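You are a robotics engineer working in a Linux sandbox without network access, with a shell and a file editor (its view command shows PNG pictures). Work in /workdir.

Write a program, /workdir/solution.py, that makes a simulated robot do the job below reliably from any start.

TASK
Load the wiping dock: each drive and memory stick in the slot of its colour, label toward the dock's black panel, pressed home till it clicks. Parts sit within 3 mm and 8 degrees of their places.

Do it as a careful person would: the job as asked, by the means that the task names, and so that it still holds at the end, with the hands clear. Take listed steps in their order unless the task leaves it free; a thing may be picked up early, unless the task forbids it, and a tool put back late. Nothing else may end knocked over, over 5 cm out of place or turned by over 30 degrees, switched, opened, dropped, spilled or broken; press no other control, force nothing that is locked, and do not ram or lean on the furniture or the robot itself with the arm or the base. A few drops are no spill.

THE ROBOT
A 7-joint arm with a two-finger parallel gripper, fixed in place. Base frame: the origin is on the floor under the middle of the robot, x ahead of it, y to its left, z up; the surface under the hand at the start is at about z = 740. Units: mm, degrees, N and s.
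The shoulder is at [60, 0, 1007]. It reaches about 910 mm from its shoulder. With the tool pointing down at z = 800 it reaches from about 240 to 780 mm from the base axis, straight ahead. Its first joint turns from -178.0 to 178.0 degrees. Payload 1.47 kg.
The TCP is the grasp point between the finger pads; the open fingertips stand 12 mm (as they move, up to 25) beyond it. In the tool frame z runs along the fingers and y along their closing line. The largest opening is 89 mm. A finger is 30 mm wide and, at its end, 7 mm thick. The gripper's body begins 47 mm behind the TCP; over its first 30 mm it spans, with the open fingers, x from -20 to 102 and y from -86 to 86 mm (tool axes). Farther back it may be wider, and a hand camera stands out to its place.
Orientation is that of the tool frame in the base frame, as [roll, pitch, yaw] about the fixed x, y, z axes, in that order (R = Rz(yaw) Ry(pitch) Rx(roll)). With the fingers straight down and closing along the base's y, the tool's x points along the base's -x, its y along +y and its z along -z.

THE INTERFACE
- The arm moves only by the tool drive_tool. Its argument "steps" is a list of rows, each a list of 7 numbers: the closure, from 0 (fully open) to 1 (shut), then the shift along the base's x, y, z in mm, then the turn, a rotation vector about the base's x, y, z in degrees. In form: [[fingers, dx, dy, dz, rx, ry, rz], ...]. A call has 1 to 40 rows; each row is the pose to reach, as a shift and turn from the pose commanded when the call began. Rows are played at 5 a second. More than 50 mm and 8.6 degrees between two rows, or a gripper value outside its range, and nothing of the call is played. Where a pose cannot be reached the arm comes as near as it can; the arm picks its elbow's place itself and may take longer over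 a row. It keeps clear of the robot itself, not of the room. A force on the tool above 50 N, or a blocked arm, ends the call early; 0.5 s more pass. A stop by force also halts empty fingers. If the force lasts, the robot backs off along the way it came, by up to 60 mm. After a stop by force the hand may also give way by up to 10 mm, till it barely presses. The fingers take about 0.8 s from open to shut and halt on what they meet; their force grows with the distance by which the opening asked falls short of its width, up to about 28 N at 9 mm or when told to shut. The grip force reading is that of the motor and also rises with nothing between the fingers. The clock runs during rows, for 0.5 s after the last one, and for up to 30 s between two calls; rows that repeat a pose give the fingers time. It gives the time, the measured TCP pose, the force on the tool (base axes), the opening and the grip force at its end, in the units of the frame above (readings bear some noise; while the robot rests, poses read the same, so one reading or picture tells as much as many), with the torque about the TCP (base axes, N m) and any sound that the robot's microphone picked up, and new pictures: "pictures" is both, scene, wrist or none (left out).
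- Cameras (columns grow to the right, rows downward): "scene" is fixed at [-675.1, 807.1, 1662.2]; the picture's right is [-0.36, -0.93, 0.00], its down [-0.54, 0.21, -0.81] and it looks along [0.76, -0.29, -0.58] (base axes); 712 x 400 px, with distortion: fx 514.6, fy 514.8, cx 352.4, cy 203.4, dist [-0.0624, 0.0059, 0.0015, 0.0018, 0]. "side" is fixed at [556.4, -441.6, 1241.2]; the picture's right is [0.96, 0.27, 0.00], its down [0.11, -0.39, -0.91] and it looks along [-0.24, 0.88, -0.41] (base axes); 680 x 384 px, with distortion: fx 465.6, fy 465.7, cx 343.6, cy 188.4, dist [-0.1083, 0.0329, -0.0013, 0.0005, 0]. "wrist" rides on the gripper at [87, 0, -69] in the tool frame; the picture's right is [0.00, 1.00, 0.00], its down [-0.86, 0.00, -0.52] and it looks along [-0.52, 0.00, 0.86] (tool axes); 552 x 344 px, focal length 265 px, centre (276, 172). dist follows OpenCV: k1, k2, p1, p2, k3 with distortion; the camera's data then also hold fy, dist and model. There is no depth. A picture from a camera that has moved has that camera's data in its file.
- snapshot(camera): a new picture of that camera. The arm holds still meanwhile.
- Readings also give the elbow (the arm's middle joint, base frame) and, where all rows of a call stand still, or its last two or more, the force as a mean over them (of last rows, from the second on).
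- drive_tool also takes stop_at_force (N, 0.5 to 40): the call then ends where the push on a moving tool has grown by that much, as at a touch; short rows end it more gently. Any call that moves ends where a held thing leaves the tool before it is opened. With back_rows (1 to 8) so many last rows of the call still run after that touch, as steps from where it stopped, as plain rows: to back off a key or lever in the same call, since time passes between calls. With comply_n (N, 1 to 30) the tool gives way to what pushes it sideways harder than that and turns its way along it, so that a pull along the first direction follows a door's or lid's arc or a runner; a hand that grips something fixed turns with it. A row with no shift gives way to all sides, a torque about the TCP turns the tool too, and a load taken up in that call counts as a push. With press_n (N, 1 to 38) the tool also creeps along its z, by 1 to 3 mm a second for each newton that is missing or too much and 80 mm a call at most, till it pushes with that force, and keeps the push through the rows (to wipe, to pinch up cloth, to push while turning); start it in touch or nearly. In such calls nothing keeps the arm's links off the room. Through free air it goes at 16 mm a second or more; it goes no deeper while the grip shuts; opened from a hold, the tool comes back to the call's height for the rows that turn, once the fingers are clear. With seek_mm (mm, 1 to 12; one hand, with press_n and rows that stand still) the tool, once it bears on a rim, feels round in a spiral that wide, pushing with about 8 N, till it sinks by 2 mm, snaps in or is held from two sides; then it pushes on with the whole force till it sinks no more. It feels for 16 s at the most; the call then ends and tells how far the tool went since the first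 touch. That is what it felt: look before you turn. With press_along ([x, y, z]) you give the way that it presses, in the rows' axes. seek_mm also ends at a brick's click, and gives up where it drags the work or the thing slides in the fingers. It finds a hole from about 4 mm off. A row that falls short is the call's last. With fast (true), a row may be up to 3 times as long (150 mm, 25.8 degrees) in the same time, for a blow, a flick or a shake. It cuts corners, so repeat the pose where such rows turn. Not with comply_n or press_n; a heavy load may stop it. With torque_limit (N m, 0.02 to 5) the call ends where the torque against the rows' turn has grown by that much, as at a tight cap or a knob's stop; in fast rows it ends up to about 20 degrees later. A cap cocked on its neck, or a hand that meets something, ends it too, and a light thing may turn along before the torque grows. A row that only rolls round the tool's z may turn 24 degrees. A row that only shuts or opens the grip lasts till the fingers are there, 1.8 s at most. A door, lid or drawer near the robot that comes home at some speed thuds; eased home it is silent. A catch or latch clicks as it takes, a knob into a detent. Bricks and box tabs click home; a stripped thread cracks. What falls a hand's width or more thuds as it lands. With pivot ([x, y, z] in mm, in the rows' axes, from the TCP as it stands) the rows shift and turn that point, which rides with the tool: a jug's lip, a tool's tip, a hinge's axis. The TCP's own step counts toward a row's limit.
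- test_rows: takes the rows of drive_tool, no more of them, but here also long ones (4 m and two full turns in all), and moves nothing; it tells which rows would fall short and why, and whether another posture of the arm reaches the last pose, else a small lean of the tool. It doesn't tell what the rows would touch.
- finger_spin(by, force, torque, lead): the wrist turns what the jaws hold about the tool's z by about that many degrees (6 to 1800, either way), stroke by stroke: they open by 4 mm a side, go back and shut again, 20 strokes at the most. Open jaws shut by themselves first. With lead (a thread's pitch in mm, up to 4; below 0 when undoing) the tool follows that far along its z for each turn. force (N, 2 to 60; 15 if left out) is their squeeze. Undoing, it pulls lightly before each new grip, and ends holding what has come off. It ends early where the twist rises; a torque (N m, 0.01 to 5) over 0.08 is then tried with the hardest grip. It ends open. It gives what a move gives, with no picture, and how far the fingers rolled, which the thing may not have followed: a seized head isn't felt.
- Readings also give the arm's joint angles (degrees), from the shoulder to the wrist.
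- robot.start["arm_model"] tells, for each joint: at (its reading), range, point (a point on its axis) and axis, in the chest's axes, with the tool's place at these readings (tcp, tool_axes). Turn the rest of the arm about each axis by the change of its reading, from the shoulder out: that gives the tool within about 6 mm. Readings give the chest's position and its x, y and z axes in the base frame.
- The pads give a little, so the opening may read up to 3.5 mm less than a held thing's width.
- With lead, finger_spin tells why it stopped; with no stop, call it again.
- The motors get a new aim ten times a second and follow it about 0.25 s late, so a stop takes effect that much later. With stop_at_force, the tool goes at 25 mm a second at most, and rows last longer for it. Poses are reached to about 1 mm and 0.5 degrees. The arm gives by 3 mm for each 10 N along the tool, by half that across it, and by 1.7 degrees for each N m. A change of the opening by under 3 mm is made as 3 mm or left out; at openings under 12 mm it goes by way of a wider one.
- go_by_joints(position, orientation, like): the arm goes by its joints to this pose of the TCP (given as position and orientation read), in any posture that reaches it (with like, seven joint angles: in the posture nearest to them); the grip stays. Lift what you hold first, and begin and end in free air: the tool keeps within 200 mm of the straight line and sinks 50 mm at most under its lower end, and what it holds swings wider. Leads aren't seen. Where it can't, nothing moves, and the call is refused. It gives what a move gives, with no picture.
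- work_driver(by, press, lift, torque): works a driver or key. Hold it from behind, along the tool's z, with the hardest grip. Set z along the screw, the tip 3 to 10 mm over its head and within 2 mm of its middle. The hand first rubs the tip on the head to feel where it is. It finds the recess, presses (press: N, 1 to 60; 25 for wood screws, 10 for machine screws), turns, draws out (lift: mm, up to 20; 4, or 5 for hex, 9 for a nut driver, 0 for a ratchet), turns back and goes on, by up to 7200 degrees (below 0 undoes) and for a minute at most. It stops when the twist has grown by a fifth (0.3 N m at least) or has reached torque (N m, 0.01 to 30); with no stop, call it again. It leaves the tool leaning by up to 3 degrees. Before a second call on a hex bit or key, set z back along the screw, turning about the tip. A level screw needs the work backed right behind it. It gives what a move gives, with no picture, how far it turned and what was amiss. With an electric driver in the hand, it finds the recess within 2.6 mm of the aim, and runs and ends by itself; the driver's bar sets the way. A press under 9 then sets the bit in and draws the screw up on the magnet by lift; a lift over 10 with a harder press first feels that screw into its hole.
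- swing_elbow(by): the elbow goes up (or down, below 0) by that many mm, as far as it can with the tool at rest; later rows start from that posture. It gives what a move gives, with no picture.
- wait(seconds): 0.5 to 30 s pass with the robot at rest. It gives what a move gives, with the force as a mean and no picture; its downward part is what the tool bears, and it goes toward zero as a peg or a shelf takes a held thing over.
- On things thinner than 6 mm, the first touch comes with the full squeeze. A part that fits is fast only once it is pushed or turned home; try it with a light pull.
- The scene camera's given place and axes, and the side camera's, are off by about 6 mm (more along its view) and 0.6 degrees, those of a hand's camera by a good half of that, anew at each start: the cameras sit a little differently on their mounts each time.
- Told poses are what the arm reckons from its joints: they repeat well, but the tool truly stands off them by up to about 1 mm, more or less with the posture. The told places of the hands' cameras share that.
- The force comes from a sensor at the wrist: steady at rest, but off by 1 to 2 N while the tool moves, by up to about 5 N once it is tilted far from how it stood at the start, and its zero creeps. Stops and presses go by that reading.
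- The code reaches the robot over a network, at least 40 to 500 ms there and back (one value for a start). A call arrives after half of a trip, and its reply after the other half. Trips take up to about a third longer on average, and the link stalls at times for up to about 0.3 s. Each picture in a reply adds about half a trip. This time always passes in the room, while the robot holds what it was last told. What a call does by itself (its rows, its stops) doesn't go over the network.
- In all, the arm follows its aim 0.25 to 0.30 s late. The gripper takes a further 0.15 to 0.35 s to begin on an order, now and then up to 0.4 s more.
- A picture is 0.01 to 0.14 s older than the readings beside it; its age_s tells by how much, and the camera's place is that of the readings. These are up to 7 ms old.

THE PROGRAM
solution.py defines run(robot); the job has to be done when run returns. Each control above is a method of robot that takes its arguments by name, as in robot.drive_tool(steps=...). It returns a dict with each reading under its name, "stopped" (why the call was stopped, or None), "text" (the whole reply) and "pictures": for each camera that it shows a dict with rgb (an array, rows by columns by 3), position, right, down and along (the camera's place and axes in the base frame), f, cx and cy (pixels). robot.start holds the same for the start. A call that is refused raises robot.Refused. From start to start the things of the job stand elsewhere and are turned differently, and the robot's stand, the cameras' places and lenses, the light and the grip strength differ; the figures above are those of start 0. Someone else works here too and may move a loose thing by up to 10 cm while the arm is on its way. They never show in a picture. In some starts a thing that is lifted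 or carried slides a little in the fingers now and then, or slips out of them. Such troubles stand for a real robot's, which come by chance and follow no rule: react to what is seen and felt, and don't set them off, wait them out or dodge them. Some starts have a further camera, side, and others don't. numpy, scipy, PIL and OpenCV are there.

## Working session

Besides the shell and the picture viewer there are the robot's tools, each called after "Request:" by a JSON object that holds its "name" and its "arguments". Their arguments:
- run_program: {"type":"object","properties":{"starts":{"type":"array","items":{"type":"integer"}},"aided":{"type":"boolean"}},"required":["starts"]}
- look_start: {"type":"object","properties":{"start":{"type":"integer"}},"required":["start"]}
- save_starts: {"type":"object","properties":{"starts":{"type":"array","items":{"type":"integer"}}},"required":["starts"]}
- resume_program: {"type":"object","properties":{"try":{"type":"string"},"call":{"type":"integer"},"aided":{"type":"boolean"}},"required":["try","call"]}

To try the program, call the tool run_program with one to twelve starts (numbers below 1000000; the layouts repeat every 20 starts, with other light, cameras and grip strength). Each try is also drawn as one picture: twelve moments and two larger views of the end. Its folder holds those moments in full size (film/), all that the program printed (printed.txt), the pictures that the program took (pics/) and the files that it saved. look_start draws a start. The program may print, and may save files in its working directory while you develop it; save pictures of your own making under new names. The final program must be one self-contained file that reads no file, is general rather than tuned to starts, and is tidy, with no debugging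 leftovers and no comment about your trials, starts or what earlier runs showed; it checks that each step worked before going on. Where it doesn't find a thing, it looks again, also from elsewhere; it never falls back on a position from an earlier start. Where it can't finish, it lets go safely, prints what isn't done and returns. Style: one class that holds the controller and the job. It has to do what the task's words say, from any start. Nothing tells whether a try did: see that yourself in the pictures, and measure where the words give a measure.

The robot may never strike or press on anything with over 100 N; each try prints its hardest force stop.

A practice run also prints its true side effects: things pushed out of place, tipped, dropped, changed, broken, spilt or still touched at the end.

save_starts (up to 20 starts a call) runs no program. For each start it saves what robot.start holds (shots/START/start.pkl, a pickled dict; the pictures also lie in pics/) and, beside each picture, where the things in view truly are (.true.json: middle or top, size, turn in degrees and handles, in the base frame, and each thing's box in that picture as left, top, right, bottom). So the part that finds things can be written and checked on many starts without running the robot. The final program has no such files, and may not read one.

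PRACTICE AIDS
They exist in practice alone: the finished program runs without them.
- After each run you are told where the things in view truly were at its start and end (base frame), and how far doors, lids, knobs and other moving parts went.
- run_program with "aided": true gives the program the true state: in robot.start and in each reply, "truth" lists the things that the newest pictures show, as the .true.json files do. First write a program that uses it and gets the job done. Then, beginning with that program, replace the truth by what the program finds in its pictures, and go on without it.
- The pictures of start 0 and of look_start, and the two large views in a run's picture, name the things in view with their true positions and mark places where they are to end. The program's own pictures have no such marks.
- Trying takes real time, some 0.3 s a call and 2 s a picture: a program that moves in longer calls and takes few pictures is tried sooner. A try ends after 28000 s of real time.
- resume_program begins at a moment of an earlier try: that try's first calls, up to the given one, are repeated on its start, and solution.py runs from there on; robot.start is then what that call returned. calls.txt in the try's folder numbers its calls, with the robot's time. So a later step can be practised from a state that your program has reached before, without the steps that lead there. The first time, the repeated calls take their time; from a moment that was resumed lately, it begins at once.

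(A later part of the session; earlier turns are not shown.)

```bash
cd /workdir && grep -n -B14 -A25 "TROUBLE" runs/024_start64/log.txt | cut -c1-330
```

```text
505-419 SNAP 62 work/load_all/_load2/pick/locate/side_views 
506-   > fit_dock [] {'pose': array([347.23, 394.44, 801.59, 135.77]), 'support': np.int64(197), 'in_view': np.int64(227)} 0.4s
507-   > find_standing ['red'] {'pose': array([129.43, 608.12, 896.59,  40.03]), 'share': np.float64(0.94), 'fill': np.float64(0.93), 'quality': np.float64(0.88)} 0.3s
508-   > label_evidence ['red'] 1.1636081 0.0s
509-420 779.6 work/load_all/_load2/pick/go_above/move 5 [129.1, 608.0, 1085.0] [-179.8, -13.7, 39.8] F [0.0, -0.1, -0.5] T [0.02, -0.06, -0.01] op 45.6 0.0 J [74, 18, -17, 53]  
510-421 780.8 work/load_all/_load2/pick/go_above/move 2 [129.1, 607.9, 1084.7] [179.8, -14.0, 40.0] F [0.1, -0.3, -1.0] T [0.07, -0.05, 0.0] op 45.6 0.1 J [74, 18, -18, 53]  
511-422 781.9 work/load_all/_load2/pick/move 2 [129.5, 608.1, 1060.3] [179.7, -14.0, 39.9] F [0.2, -0.3, -0.1] T [0.04, -0.01, 0.0] op 45.6 0.0 J [73, 18, -18, 54]  
512-423 SNAP 63 work/load_all/_load2/pick 
513-424 783.9 work/load_all/_load2/pick/move 5 [129.8, 608.7, 941.7] [-179.5, -14.1, 40.3] F [0.0, -0.3, -0.7] T [0.06, -0.06, 0.0] op 45.6 0.0 J [72, 17, -20, 58]  
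514-425 SNAP 64 work/load_all/_load2/pick 
515-426 785.4 work/load_all/_load2/pick/move 2 [129.8, 607.9, 931.4] [179.8, -14.0, 40.0] F [0.4, -0.4, -0.2] T [0.06, 0.0, 0.01] op 45.6 0.2 J [72, 17, -21, 59]  
516-427 788.5 work/load_all/_load2/pick/move 11 [128.9, 608.4, 875.2] [179.7, -14.0, 40.0] F [-0.1, -0.3, -0.5] T [0.05, -0.06, 0.0] op 45.6 0.0 J [73, 16, -24, 62]  
517-428 790.4 work/load_all/_load2/pick/take/set_opening 3 [128.8, 608.6, 875.5] [179.8, -14.0, 40.0] F [-0.2, -0.2, -0.1] T [0.09, -0.04, 0.02] op 26.0 27.7 J [73, 16, -24, 62]  
518-429 792.0 work/load_all/_load2/lift/move 7 [129.2, 609.0, 889.1] [-179.6, -14.2, 40.4] F [-0.5, 0.4, 0.4] T [0.09, -0.07, 0.01] op 27.3 0.3 J [72, 16, -23, 61] stopped in row 4: the force on the tool changed by as much as was asked; the commanded pose now lies on the row's line, as far along as the tool got ['stopped in row 
519:TROUBLE red the hand was stopped on its way
520-430 793.1 work/load_all/recover/move 2 [130.1, 608.4, 912.8] [-179.7, -14.0, 40.3] F [0.0, -0.6, -4.7] T [0.09, -0.05, 0.0] op 26.0 28.1 J [72, 17, -22, 59]  
521-431 SNAP 65 work/load_all/recover/measure_grip [([130.0, 609.0, 848.0], 40.0, 0, [774.0, 921.0])]
522-   > fit_held ['red'] {'grip': array([-1.25,  0.13, -8.49, 13.97]), 'score': np.float64(0.79)} 1.8s
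523-===== red
524-432 800.7 work/load_all/_load2/carry/go_low/move 20 [131.9, 590.8, 964.8] [-180.0, -14.0, 73.8] F [-0.1, -0.5, -5.0] T [0.1, -0.07, -0.01] op 26.0 27.9 J [62, 25, -12, 18]  
525-433 805.5 work/load_all/_load2/carry/go_low/move 20 [136.8, 558.0, 965.6] [-180.0, -14.1, 133.6] F [0.5, -0.1, -4.8] T [0.03, 0.05, 0.01] op 26.0 27.9 J [46, 36, 4, -56]  
526-434 808.5 work/load_all/_load2/carry/go_low/move 10 [143.4, 507.0, 965.2] [179.9, -14.1, 135.8] F [0.3, -0.1, -5.1] T [0.01, 0.04, 0.0] op 26.0 28.3 J [41, 36, 12, -66]  
527-435 SNAP 66 work/load_all/_load2/carry/measure_grip [([143.0, 507.0, 900.0], 136.0, 0, [826.0, 973.0])]
528-   > fit_held ['red'] {'grip': array([-1.08,  0.15, -8.62, 14.12]), 'score': np.float64(0.78)} 2.6s
529-   > fit_dock [] {'pose': array([347.16, 393.8 , 801.59, 135.87]), 'support': 0, 'in_view': np.int64(1)} 0.1s
530-436 817.5 work/load_all/_load2/carry/go_low/move 20 [229.8, 424.0, 965.5] [179.9, -14.1, 135.8] F [0.3, -0.2, -4.8] T [0.05, 0.01, -0.01] op 26.0 27.9 J [34, 28, 19, -84]  
531-437 823.1 work/load_all/_load2/carry/go_low/move 20 [315.5, 340.3, 964.8] [179.9, -14.1, 135.8] F [0.0, -0.2, -4.2] T [0.01, -0.02, 0.0] op 26.0 28.0 J [27, 18, 19, -100]  
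532-438 827.3 work/load_all/_load2/carry/go_low/move 15 [374.7, 282.7, 964.9] [179.9, -14.1, 135.8] F [0.2, -0.6, -4.7] T [0.08, 0.0, -0.02] op 26.0 28.3 J [22, 12, 17, -109]  
533-439 828.4 work/load_all/_load2/insert/move 2 [374.7, 282.7, 964.9] [179.9, -14.1, 135.8] F [-0.1, -0.5, -4.7] T [0.08, -0.04, -0.02] op 26.0 27.8 J [22, 12, 17, -109]  
534-440 SNAP 67 work/load_all/_load2/insert/measure_grip [([374.0, 283.0, 893.0], 136.0, 1, [819.0, 967.0])]
535-   > fit_held ['red'] {'grip': array([-0.52,  0.19, -1.77, 13.36]), 'score': np.float64(0.78)} 2.5s
536-   > fit_dock [] {'pose': array([347.11, 394.23, 801.59, 135.71]), 'support': np.int64(94), 'in_view': np.int64(137)} 0.2s
537-441 832.6 work/load_all/_load2/insert/feel_foot/move 3 [375.2, 284.1, 972.3] [-179.8, -13.4, 135.8] F [0.0, -0.6, -4.6] T [0.1, -0.03, -0.02] op 26.0 28.8 J [22, 13, 16, -108]  
538-442 833.5 work/load_all/_load2/insert/feel_foot/push 1 [374.7, 284.1, 969.1] [-179.8, -13.4, 135.8] F [0.1, -0.1, -4.9] T [0.02, 0.0, 0.0] op 26.0 27.6 J [22, 13, 16, -108]  
539-443 834.4 work/load_all/_load2/insert/feel_foot/push 1 [374.7, 284.3, 965.5] [-179.8, -13.4, 135.8] F [-0.1, -0.2, -4.7] T [0.03, -0.04, -0.01] op 26.0 27.6 J [22, 13, 16, -108]  
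540-444 835.3 work/load_all/_load2/insert/feel_foot/push 1 [375.7, 284.2, 963.0] [-179.8, -13.4, 135.8] F [0.0, -0.5, -4.6] T [0.07, -0.02, -0.02] op 26.0 27.8 J [22, 13, 16, -108]  
541-445 836.3 work/load_all/_load2/insert/feel_foot/push 1 [375.5, 284.2, 960.2] [-179.9, -13.4, 135.8] F [0.3, -0.2, -4.6] T [0.04, 0.02, -0.01] op 26.0 27.9 J [22, 13, 16, -108]  
542-446 837.2 work/load_all/_load2/insert/feel_foot/push 1 [375.2, 284.4, 957.1] [-179.8, -13.4, 135.8] F [0.1, -0.2, -4.6] T [0.03, -0.01, -0.01] op 26.0 27.8 J [22, 13, 16, -108]  
543-447 838.1 work/load_all/_load2/insert/feel_foot/push 1 [374.5, 283.7, 953.8] [-179.8, -13.4, 135.8] F [0.6, -0.3, -5.0] T [0.05, 0.07, 0.0] op 26.0 27.9 J [22, 13, 16, -108]  
544-448 839.0 work/load_all/_load2/insert/feel_foot/push 1 [375.1, 284.0, 950.9] [-179.8, -13.4, 135.8] F [0.5, -0.1, -4.8] T [0.03, 0.04, 0.01] op 26.0 27.5 J [22, 13, 16, -108]  
```

```bash
cd /workdir && sed -n 1,460p src/vision.py
```

```text
"""Load the wiping dock: every drive and memory stick into the slot of its colour.

Lengths are in mm, angles in degrees, forces in N.  A part's own frame has its
origin in the middle of its top, x along its width, z up and its label toward -y.
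The dock's frame has its origin in the middle of its top and its black panel
toward -y, so a part that sits right has the dock's yaw.
"""
from contextlib import suppress
from functools import cache
from itertools import product
from types import SimpleNamespace as Record

import cv2
import numpy as np
from scipy.optimize import least_squares
from scipy.spatial.transform import Rotation

UP = np.array([0.0, 0.0, 1.0])
TABLE = 740.0
DOCK_SIZE = np.array([320.0, 140.0, 62.0])
HOLDER_HEIGHT = 30.0

DOWNWARD = np.diag([1.0, -1.0, -1.0])
PAD_CENTRE = 8.0
CAMERA_PLACE = np.array([87.0, 0.0, -69.0])
CAMERA_AXES = Rotation.from_euler("zy", [90, -31.15], degrees=True).as_matrix()

# band: height of the coloured piece; stand: its top over the table while in the holder;
# depth: how far it goes into the dock; rim: the coloured frame round its slot;
# sink: how far under its top the TCP takes it.
STICK = Record(name="memory stick", width=18.1, thick=8.0, height=56.0, band=44.0, edge=1.8,
               stand=74.0, depth=12.0, rim=(27.0, 25.5), sink=10.0)
LAPTOP = Record(name="laptop drive", width=69.8, thick=9.7, height=100.0, band=28.0, edge=0.0,
                stand=110.0, depth=28.0, rim=(85.4, 30.9), sink=27.0)
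DESKTOP = Record(name="desktop drive", width=101.8, thick=26.1, height=147.0, band=41.2, edge=0.0,
                 stand=157.0, depth=40.0, rim=(117.1, 47.3), sink=21.0)

# Kind of part and place of its slot on the dock.
SLOTS = {
    "purple": (STICK, (127, 30)), "yellow": (STICK, (79, 30)),
    "teal": (STICK, (127, -30)), "pink": (STICK, (79, -30)),
    "orange": (LAPTOP, (7, -30)), "green": (LAPTOP, (7, 30)),
    "blue": (DESKTOP, (-96, -30)), "red": (DESKTOP, (-96, 30)),
}

# Each colour as a line through the chroma plane, from its lit to its shaded look.
CHROMA = {
    "purple": [(0.16, -0.20), (0.25, -0.22), (0.26, -0.10)],
    "yellow": [(0.08, 0.48), (0.13, 0.75), (0.19, 1.05)],
    "teal": [(-0.25, -0.15), (-0.33, -0.15), (-0.47, -0.28)],
    "pink": [(0.19, 0.05), (0.28, 0.13), (0.34, 0.32)],
    "orange": [(0.34, 0.56), (0.39, 0.70), (0.44, 0.95)],
    "green": [(-0.26, 0.04), (-0.32, 0.07), (-0.33, 0.17)],
    "blue": [(-0.07, -0.30), (-0.15, -0.40), (-0.20, -0.48)],
    "red": [(0.54, 0.33), (0.66, 0.43), (0.82, 0.55)],
}

# For each colour, the paleness halfway between that of a part's plain face and its labelled one.
PALENESS = {"purple": 4.4, "yellow": 3.1, "teal": 4.5, "pink": 3.6,
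            "orange": -0.5, "green": 0.05, "blue": -0.05, "red": -0.2}

SQUARE_TURNS = Rotation.create_group("O").as_matrix()
SIDES = np.array([[1.0, 0, 0], [-1, 0, 0], [0, 1, 0], [0, -1, 0]])


# ---------------------------------------------------------------- geometry

def wrap(angle):
    return (angle + 180.0) % 360.0 - 180.0


def turn(axis, angle):
    return Rotation.from_euler(axis, angle, degrees=True).as_matrix()


def level(angle):
    """The level unit vector at this angle from the base's x."""
    return np.array([np.cos(np.radians(angle)), np.sin(np.radians(angle)), 0.0])


def placed(points, pose):
    """Points of an upright thing at pose (x, y, z, yaw), in the base frame."""
    return np.asarray(points, float) @ turn("z", pose[3]).T + pose[:3]


def box_corners(half_x, half_y, low, high):
    return np.array([[x, y, z] for x in (-half_x, half_x) for y in (-half_y, half_y)
                     for z in (low, high)], float)


def box_distances(points, box):
    """How far points are from an upright box, given by the pose of its top and its size; below 0 inside."""
    pose, size = box
    beyond = abs((points - pose[:3]) @ turn("z", pose[3]) + size[2] / 2 * UP) - size / 2
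    return np.linalg.norm(np.maximum(beyond, 0), axis=-1) + np.minimum(beyond.max(axis=-1), 0)


def size_of(kind):
    return np.array([kind.width, kind.thick, kind.height])


# ---------------------------------------------------------------- pictures

def make_view(picture, opening, mount=np.zeros(6), white=None):
    """A wrist picture with its camera; mount corrects the told camera by a shift and a turn."""
    told = Rotation.from_matrix(np.array([picture[k] for k in ("right", "down", "along")]).T)
    view = Record(rgb=np.asarray(picture["rgb"], np.float32), told_axes=told.as_matrix(),
                  told_place=np.array(picture["position"], float), f=picture["f"],
                  centre=np.array([picture["cx"], picture["cy"]]) - 0.5, likeness={},
                  source=(picture, opening))
    view.axes, view.place = mounted(view, mount)
    view.tool_axes = view.told_axes @ CAMERA_AXES.T
    view.tool_place = view.told_place - view.tool_axes @ CAMERA_PLACE
    view.clear = np.ones(view.rgb.shape[:2], np.float32)
    view.clear[[0, 1, -2, -1]] = view.clear[:, [0, 1, -2, -1]] = 0
    for side in (-1, 1):
        finger = np.array([[x, side * (opening / 2 + y), z] for x in (-16, 16)
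                           for y, z in ((0, 26), (10, 26), (0, -47), (38, -47))])
        hide(view, finger @ view.tool_axes.T + view.tool_place)
    smooth = cv2.GaussianBlur(view.rgb, (0, 0), 0.7)
    if white is None:
        light = smooth.min(axis=2)
        white = np.median(smooth[light >= np.percentile(light, 95)], axis=0)
    logs = np.log((smooth + 4) / (white + 4)).astype(np.float32)
    view.chroma = logs @ np.array([[0.7071, 0.4082], [-0.7071, 0.4082], [0, -0.8165]], np.float32)
    view.light = (smooth / white).max(axis=2).astype(np.float32)
    return view


def copied(view):
    """The same view, with a mask of its own."""
    return Record(**{**vars(view), "clear": view.clear.copy()})


def mounted(view, mount):
    return (view.told_axes @ Rotation.from_rotvec(mount[3:], degrees=True).as_matrix(),
            view.told_place + view.told_axes @ mount[:3])


def project(view, points, camera=None):
    axes, place = camera or (view.axes, view.place)
    local = (points - place) @ axes
    return local[..., :2] / np.maximum(local[..., 2:], 1.0) * view.f + view.centre


def hide(view, points):
    """Leave out of a view what lies behind the body with these corners."""
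    if ((points - view.place) @ view.axes[:, 2]).min() > 10:
        pixels = np.clip(project(view, points), -3000, 3000).round().astype(np.int32)
        cv2.fillConvexPoly(view.clear, cv2.convexHull(pixels), 0)


def on_plane(view, pixels, height):
    """Where the rays through these pixels meet a level plane."""
    flat = (np.asarray(pixels, float) - view.centre) / view.f
    rays = np.concatenate([flat, np.ones_like(flat[..., :1])], axis=-1) @ view.axes.T
    return view.place + rays * (height - view.place[2]) / np.minimum(rays[..., 2:], -1e-3)


def sample(image, pixels):
    """The image at any array of pixel places; zero outside it."""
    flat = np.clip(pixels.reshape(-1, 2), -9, 9999).astype(np.float32)
    count = len(flat)
    grid = np.zeros((count // 1024 + 1, 1024, 2), np.float32)
    grid.reshape(-1, 2)[:count] = flat
    values = cv2.remap(image, grid, None, cv2.INTER_LINEAR)
    return values.reshape(-1, *image.shape[2:])[:count].reshape(pixels.shape[:-1] + image.shape[2:])


def likeness(view, colour):
    """For each pixel, from 0 to 1, how much it looks like this colour."""
    if colour not in view.likeness:
        line = np.array(CHROMA[colour], np.float32)
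        distance = np.full(view.light.shape, np.inf, np.float32)
        for start, step in zip(line, np.diff(line, axis=0)):
            offset = view.chroma - start
            along = np.clip(offset @ step / (step @ step), 0, 1)
            distance = np.minimum(distance, np.linalg.norm(offset - along[..., None] * step, axis=2))
        view.likeness[colour] = (np.clip((0.115 - distance) / 0.06, 0, 1)
                                 * np.clip((view.light - 0.12) / 0.06, 0, 1))
    return view.likeness[colour]


def find_edges(view, colour, pixels, normals, reach):
    """Along each outward normal, the point where the colour ends, and whether it is there."""
    steps = np.arange(-reach - 2.5, reach + 2.51, 0.25)
    lines = pixels[:, None] + normals[:, None] * steps[:, None]
    rgb, like = sample(view.rgb, lines), sample(likeness(view, colour), lines)
    middle = steps[10:-10]
    drop = np.maximum(like[:, :-20], like[:, 4:-16]) - np.minimum(like[:, 20:], like[:, 16:-4])
    slope = np.linalg.norm(rgb[:, 4:] - rgb[:, :-4], axis=2)
    merit = slope[:, 8:-8] * np.clip(drop, 0, 1)
    best = merit.argmax(axis=1)
    rows = np.arange(len(pixels))[:, None]
    window = best[:, None] + 8 + np.arange(-6, 7)
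    weight = np.clip(slope[rows, window] - 0.4 * slope[rows, window[:, 6:7]], 0, None)
    offset = (weight * steps[2:-2][window]).sum(axis=1) / (weight.sum(axis=1) + 1e-9)
    seen = sample(view.clear, lines).min(axis=1) > 0.99
    found = seen & (merit.max(axis=1) > 3) & (drop[rows[:, 0], best] > 0.35) & (abs(offset) <= middle[-1])
    return pixels + normals * offset[:, None], found, seen


def image_normals(view, points, tangents, outward):
    pixels = project(view, points)
    normals = (project(view, points + tangents) - pixels)[:, ::-1] * [1, -1]
    normals /= np.linalg.norm(normals, axis=1, keepdims=True) + 1e-9
    side = np.sign(((project(view, points + outward) - pixels) * normals).sum(axis=1))
    return pixels, normals * side[:, None]


# ---------------------------------------------------------------- the dock

def seat(colour, dock):
    """The pose of a part that is home in its slot."""
    kind, slot = SLOTS[colour]
    return np.array([*placed([*slot, kind.height - kind.depth], dock), dock[3]])


def hide_seated(view, colours, dock):
    for colour in colours:
        kind = SLOTS[colour][0]
        corners = box_corners(kind.width / 2 + 1, kind.thick / 2 + 1, kind.depth - kind.height, 1)
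        hide(view, placed(corners, seat(colour, dock)))


def hide_rim(view, colour, dock):
    kind, slot = SLOTS[colour]
    hide(view, placed(box_corners(kind.rim[0] / 2 + 1.5, kind.rim[1] / 2 + 1.5, 0, 0) + [*slot, 0], dock))


def rim_outline(colour):
    """Points round a slot's coloured rim, with their outward directions."""
    kind, slot = SLOTS[colour]
    size = np.array([*kind.rim, 0.0])
    points, outward = [], []
    for side in SIDES:
        along = np.cross(UP, side)
        length = abs(along @ size)
        for share in np.linspace(-0.38, 0.38, int(length / 4)):
            points.append(np.array([*slot, 0.0]) + side * size / 2 + along * share * length)
            outward.append(side)
    return np.array(points), np.array(outward)


RIMS = {colour: rim_outline(colour) for colour in SLOTS}


def rim_edges(view, pose, reach):
    """The rim points that are found in a view (in the dock's frame, as pixels, with normals) and how many should be."""
    found_points, found_pixels, found_normals, in_view = [], [], [], 0
    axes = turn("z", pose[3])
    for colour, (points, outward) in RIMS.items():
        outward = outward @ axes.T
        pixels, normals = image_normals(view, placed(points, pose), np.cross(UP, outward), outward)
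        edges, found, seen = find_edges(view, colour, pixels, normals, reach)
        beyond = edges + 2.5 * normals
        found &= (np.linalg.norm(sample(view.chroma, beyond), axis=1) < 0.15) & (sample(view.light, beyond) > 0.45)
        found_points.append(points[found])
        found_pixels.append(edges[found])
        found_normals.append(normals[found])
        in_view += seen.sum()
    return np.vstack(found_points), np.vstack(found_pixels), np.vstack(found_normals), in_view


def fit_dock(views, pose, mount, calibrate=False, reaches=(5, 3, 2)):
    """Refine the dock's pose on its rims; to calibrate, also its height and the camera's mount.

    Also tells how many rim points are in view and how many of them support the pose.
    """
    start = np.concatenate([pose, [0.0], mount])
    free = np.ones(11, bool) if calibrate else np.array([1, 1, 0, 1, 1] + [0] * 6, bool)
    firmness = np.array([0.2, 0.2, 0.2, 0.6, 1, 0.05, 0.05, 0.05, 1, 1, 1])
    state = start.copy()

    def residuals(values):
        state[free] = values
        parts = [((project(view, placed(points, state), mounted(view, state[5:])) - pixels) * normals).sum(axis=1)
                 + state[4] for view, (points, pixels, normals, _) in zip(views, edges)]
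        return np.concatenate(parts + [firmness * (state - start)])

    for reach in reaches:
        for view in views:
            view.axes, view.place = mounted(view, state[5:])
        edges = [rim_edges(view, state[:4], reach) for view in views]
        in_view = sum(e[3] for e in edges)
        if sum(len(e[0]) for e in edges) < 12:
            return Record(pose=np.array(pose), mount=mount, support=0, in_view=in_view)
        result = least_squares(residuals, state[free], loss="cauchy", f_scale=reach / 6)
        misses = residuals(result.x)[:-len(state)]
    return Record(pose=state[:4].copy(), mount=state[5:].copy(), support=(abs(misses) < 0.7).sum(), in_view=in_view)


def search_dock(view, height):
    """The likeliest pose of the dock in a view and its score, by its pattern of colours."""
    cell, cells = 4.0, 260
    middle = on_plane(view, view.centre, height)
    chroma = view.chroma * np.clip((view.light - 0.2) / 0.2, 0, 1)[..., None]
    chroma = chroma / np.maximum(np.linalg.norm(chroma, axis=2, keepdims=True), 0.3)
    size = (DOCK_SIZE[1::-1] / cell).astype(int)
    pattern = np.zeros((*size, 2), np.float32)
    spots = (np.stack(np.meshgrid(*map(np.arange, size[::-1])), axis=-1) + 0.5) * cell - DOCK_SIZE[:2] / 2
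    for colour, (kind, slot) in SLOTS.items():
        offset = abs(spots - slot)
        rim = (offset < np.array(kind.rim) / 2).all(axis=2) & ~(offset < np.array(kind.rim) / 2 - [6, 8]).all(axis=2)
        pattern[rim] = CHROMA[colour][1] / np.linalg.norm(CHROMA[colour][1])
    pattern -= pattern.mean(axis=(0, 1))
    steps = (np.arange(cells) - (cells - 1) / 2) * cell
    grid = np.stack([*np.meshgrid(steps, steps), np.zeros((cells, cells))], axis=-1)
    best_score, best_pose = -1.0, None
    for yaw in np.arange(-180, 180, 3.0):
        frame = np.array([*middle, yaw])
        plan = sample(chroma, project(view, placed(grid, frame)))
        scores = cv2.matchTemplate(plan, pattern, cv2.TM_CCORR) / (pattern ** 2).sum()
        _, score, _, corner = cv2.minMaxLoc(scores)
        if score > best_score:
            centre = steps[list(corner)] + (size[::-1] - 1) * cell / 2
            best_score, best_pose = score, np.array([*placed([*centre, 0], frame), yaw])
    return best_pose, best_score


def dock_white(views, pose):
    """The colour of the dock's white top, as this camera shows it."""
    points = placed([[x, y, 0] for x in range(-150, 151, 10) for y in (-62, 0, 62)], pose)
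    colours = []
    for view in views:
        pixels = project(view, points)
        colours.append(sample(view.rgb, pixels)[sample(view.clear, pixels) > 0.99])
    return np.median(np.vstack(colours), axis=0)


# ---------------------------------------------------------------- the parts

def silhouette(view, kind, length, axes, origin):
    """Points on the outline of a part from its top down by this length (own frame), with their image normals."""
    half, middle = np.array([kind.width, kind.thick, length]) / 2 - kind.edge, -length / 2 * UP
    faces = np.vstack([SIDES, UP, -UP])
    shown = faces @ ((view.place - origin) @ axes - middle) > abs(faces) @ half
    shown[-1] &= kind is STICK or length == kind.height
    rows = [np.zeros((0, 9))]
    for face, other in product(faces[shown], faces[~shown]):
        centre, along = middle + (face + other) * half, np.cross(face, other)
        pixels = np.linalg.norm(np.diff(project(view, (centre + [[-1], [1]] * along * half) @ axes.T + origin), axis=0))
        if pixels > 3:
            shares = np.linspace(-0.76, 0.76, int(np.clip(pixels / 2, 3, 30)))
            rows.append(np.hstack([centre + np.outer(shares, along * half), np.tile([*along, *other], (len(shares), 1))]))
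    points, tangents, outward = np.hsplit(np.vstack(rows), 3)
    return points, image_normals(view, points @ axes.T + origin, tangents @ axes.T, outward @ axes.T)[1]


def body_outline(view, kind, axes, origin):
    """Points on the outline of a drive's uncoloured end (own frame) that are in sight, with their image normals."""
    points, normals = silhouette(view, kind, kind.height, axes, origin)
    keep = (points[:, 2] < -kind.band - 3) & (sightings(view, view.light, points @ axes.T + origin)[1] > 0.99)
    return points[keep], normals[keep]


def fit_part(views, colour, frame, state, spread, whole=False):
    """Refine state, for which frame(state) gives a part's axes and origin, on its coloured piece or its whole outline.

    spread says how far each value is expected to lie from where it starts.
    Returns the state and the share of the outline in view that agrees with it.
    """
    kind = SLOTS[colour][0]
    start = state = np.array(state, float)

    def outline(view, points, normals, state):
        axes, origin = frame(state)
        points = points @ axes.T + origin
        rounding = kind.edge * view.f / np.maximum((points - view.place) @ view.axes[:, 2], 1.0)
        return project(view, points) + normals * rounding[:, None]

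    def residuals(state):
        parts = [((outline(view, points, normals, state) - pixels) * normals).sum(axis=1)
                 for view, points, normals, pixels in edges]
        return np.concatenate(parts + [0.5 * (state - start) / spread])

    for reach in (4, 3, 2):
        edges, in_view = [], 0
        for view in views:
            points, normals = silhouette(view, kind, kind.band, *frame(state))
            pixels, found, seen = find_edges(view, colour, outline(view, points, normals, state), normals, reach)
            edges.append((view, points[found], normals[found], pixels[found]))
            in_view += seen.sum()
            if whole:
                points, normals = body_outline(view, kind, *frame(state))
                pixels, trust = strongest_edges(view, outline(view, points, normals, state), normals, reach)
                edges.append((view, points[trust > 0.9], normals[trust > 0.9], pixels[trust > 0.9]))
                in_view += len(points)
        if sum(len(e[1]) for e in edges) < 8:
            return start, 0.0
        state = least_squares(residuals, state, loss="cauchy", f_scale=max(0.6, reach / 4)).x
    return state, (abs(residuals(state)[:-len(state)]) < 1.2).sum() / in_view


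def standing_scores(views, colour, places, yaw):
    """How well a part that stands with its top at each of these places fills its colour."""
    kind = SLOTS[colour][0]
    half = np.array([kind.width, kind.thick, 0]) / 2
    axes = turn("z", yaw)
    top = np.array([[x, y, 0] for x in np.linspace(-0.8, 0.8, 7) for y in (-0.55, 0.55)]) * half
    total, weight = np.zeros(len(places)), np.zeros(len(places))
    for view in views:
        like = likeness(view, colour)
        inside = project(view, places[:, None] + top @ axes.T)
        seen = sample(view.clear, inside).mean(axis=1)
        score = sample(like, inside).sum(axis=1) / len(top) / np.maximum(seen, 0.5)
        for side in SIDES:
            along = np.cross(UP, side) * half
            edge = (side * half + np.array([-0.7, 0, 0.7])[:, None] * along) @ axes.T
            facing = ((view.place - places - edge[1]) @ (axes @ side) > 0)[:, None, None]
            outside = places[:, None] + edge + 3.5 * (axes @ side) - facing * kind.band * UP
            score -= 0.3 * sample(like, project(view, outside)).mean(axis=1)
        total += score * seen ** 2
        weight += seen ** 2
    return total / (weight + 0.15)


def find_standing(views, colour, table, near=None, radius=np.inf):
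    """The pose of a part that stands in its holder (yaw up to a half turn), or None."""
    kind = SLOTS[colour][0]
    height = table + kind.stand
    places = [np.zeros((0, 3))]
    for view in views:
        solid = cv2.erode(likeness(view, colour) * view.clear, np.ones((2, 2), np.uint8)) > 0.6
        places.append(on_plane(view, np.argwhere(solid)[:, ::-1] - 0.5, height))
    cell = 1.5 + kind.thick / 12
    places = np.unique(np.round(np.vstack(places) / cell), axis=0) * cell
    places[:, 2] = height
    places = places[np.linalg.norm(places[:, :2], axis=1) < 900]
    if near is not None:
        places = places[np.linalg.norm(places[:, :2] - near[:2], axis=1) < radius]
    if len(places) == 0:
        return None
    hits = sum(sample(likeness(view, colour), project(view, places)) for view in views)
    sights = sum(sample(view.clear, project(view, places)) for view in views)
    places = places[hits >= 0.5 * sights]
    if len(places) == 0:
        return None
    yaws = np.arange(0, 180, 15.0 if kind is STICK else 5.0)
    scores = np.array([standing_scores(views, colour, places, yaw) for yaw in yaws])
    best = None
    for _ in range(4):
        row, column = np.unravel_index(scores.argmax(), scores.shape)
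        if scores[row, column] < 0.35:
            break
        found = refine_standing(views, colour, np.array([*places[column], yaws[row]]))
        if best is None or found.quality > best.quality:
            best = found
        scores[:, np.linalg.norm(places - places[column], axis=1) < 15] = 0
    return best


def refine_standing(views, colour, pose, yaw_spread=10.0):
    height = pose[2]
    state, share = fit_part(views, colour, lambda s: (turn("z", s[2]), np.array([s[0], s[1], height])),
                            pose[[0, 1, 3]], np.array([10.0, 10.0, yaw_spread]))
    pose = np.array([state[0], state[1], height, state[2]])
    fill = standing_scores(views, colour, pose[None, :3], pose[3])[0]
    return Record(pose=pose, share=share, fill=fill, quality=share * max(fill, 0.0))
```

```bash
cd /workdir && cat jmax.py j3.py; OMP_NUM_THREADS=1 python j3.py 024 | cut -c1-260 | head -60
```

```text
import sys,re,glob,numpy as np
for f in sorted(sum((glob.glob(f'runs/{r}_start*/log.txt') for r in sys.argv[1:]),[])):
    J=np.array([eval(m) for m in re.findall(r" J (\[.*?\])",open(f).read())]); print(f[5:-8],J[:,0].min(),J[:,0].max(),abs(J[:,1]).max(),abs(J[:,2]).max(),abs(J[:,3]).max(),end=' | ')
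import sys,re,glob,numpy as np
R=[]
for f in sorted(sum((glob.glob(f'runs/{r}_start*/log.txt') for r in sys.argv[1:]),[])):
    for seg in open(f).read().split('=====')[1:]:
        L=[(l.split()[2],eval(re.search(r" J (\[.*?\])",l).group(1))) for l in seg.split('\n') if ' J [' in l and 'inspect' not in l]
        k=[i for i,(t,_) in enumerate(L) if t.endswith('pick/move')]
        if not k: continue
        i=k[-4] if len(k)>3 else k[0]; J=np.array([j for _,j in L[i:]]); R.append((abs(L[i][1][1]),abs(J[:,1]).max(),J[:,0].max(),J[:,0].min(),abs(J[:,3]).max()))
R=np.array(R)
for lo,hi in((0,5),(5,10),(10,15),(15,20),(20,30),(30,45),(45,200)):
    A=R[(R[:,0]>=lo)&(R[:,0]<hi)]
    if len(A): print(lo,hi,len(A),'maxJ3',np.percentile(A[:,1],[50,90,100]).round(),'J1',A[:,3].min(),A[:,2].max(),'J7',A[:,4].max())
0 5 14 maxJ3 [20. 25. 28.] J1 -3 90 J7 141
5 10 17 maxJ3 [19. 40. 61.] J1 -15 86 J7 143
10 15 7 maxJ3 [ 14.  54. 109.] J1 -70 93 J7 127
15 20 7 maxJ3 [18. 24. 29.] J1 -3 89 J7 132
20 30 3 maxJ3 [26. 50. 56.] J1 15 76 J7 101
```

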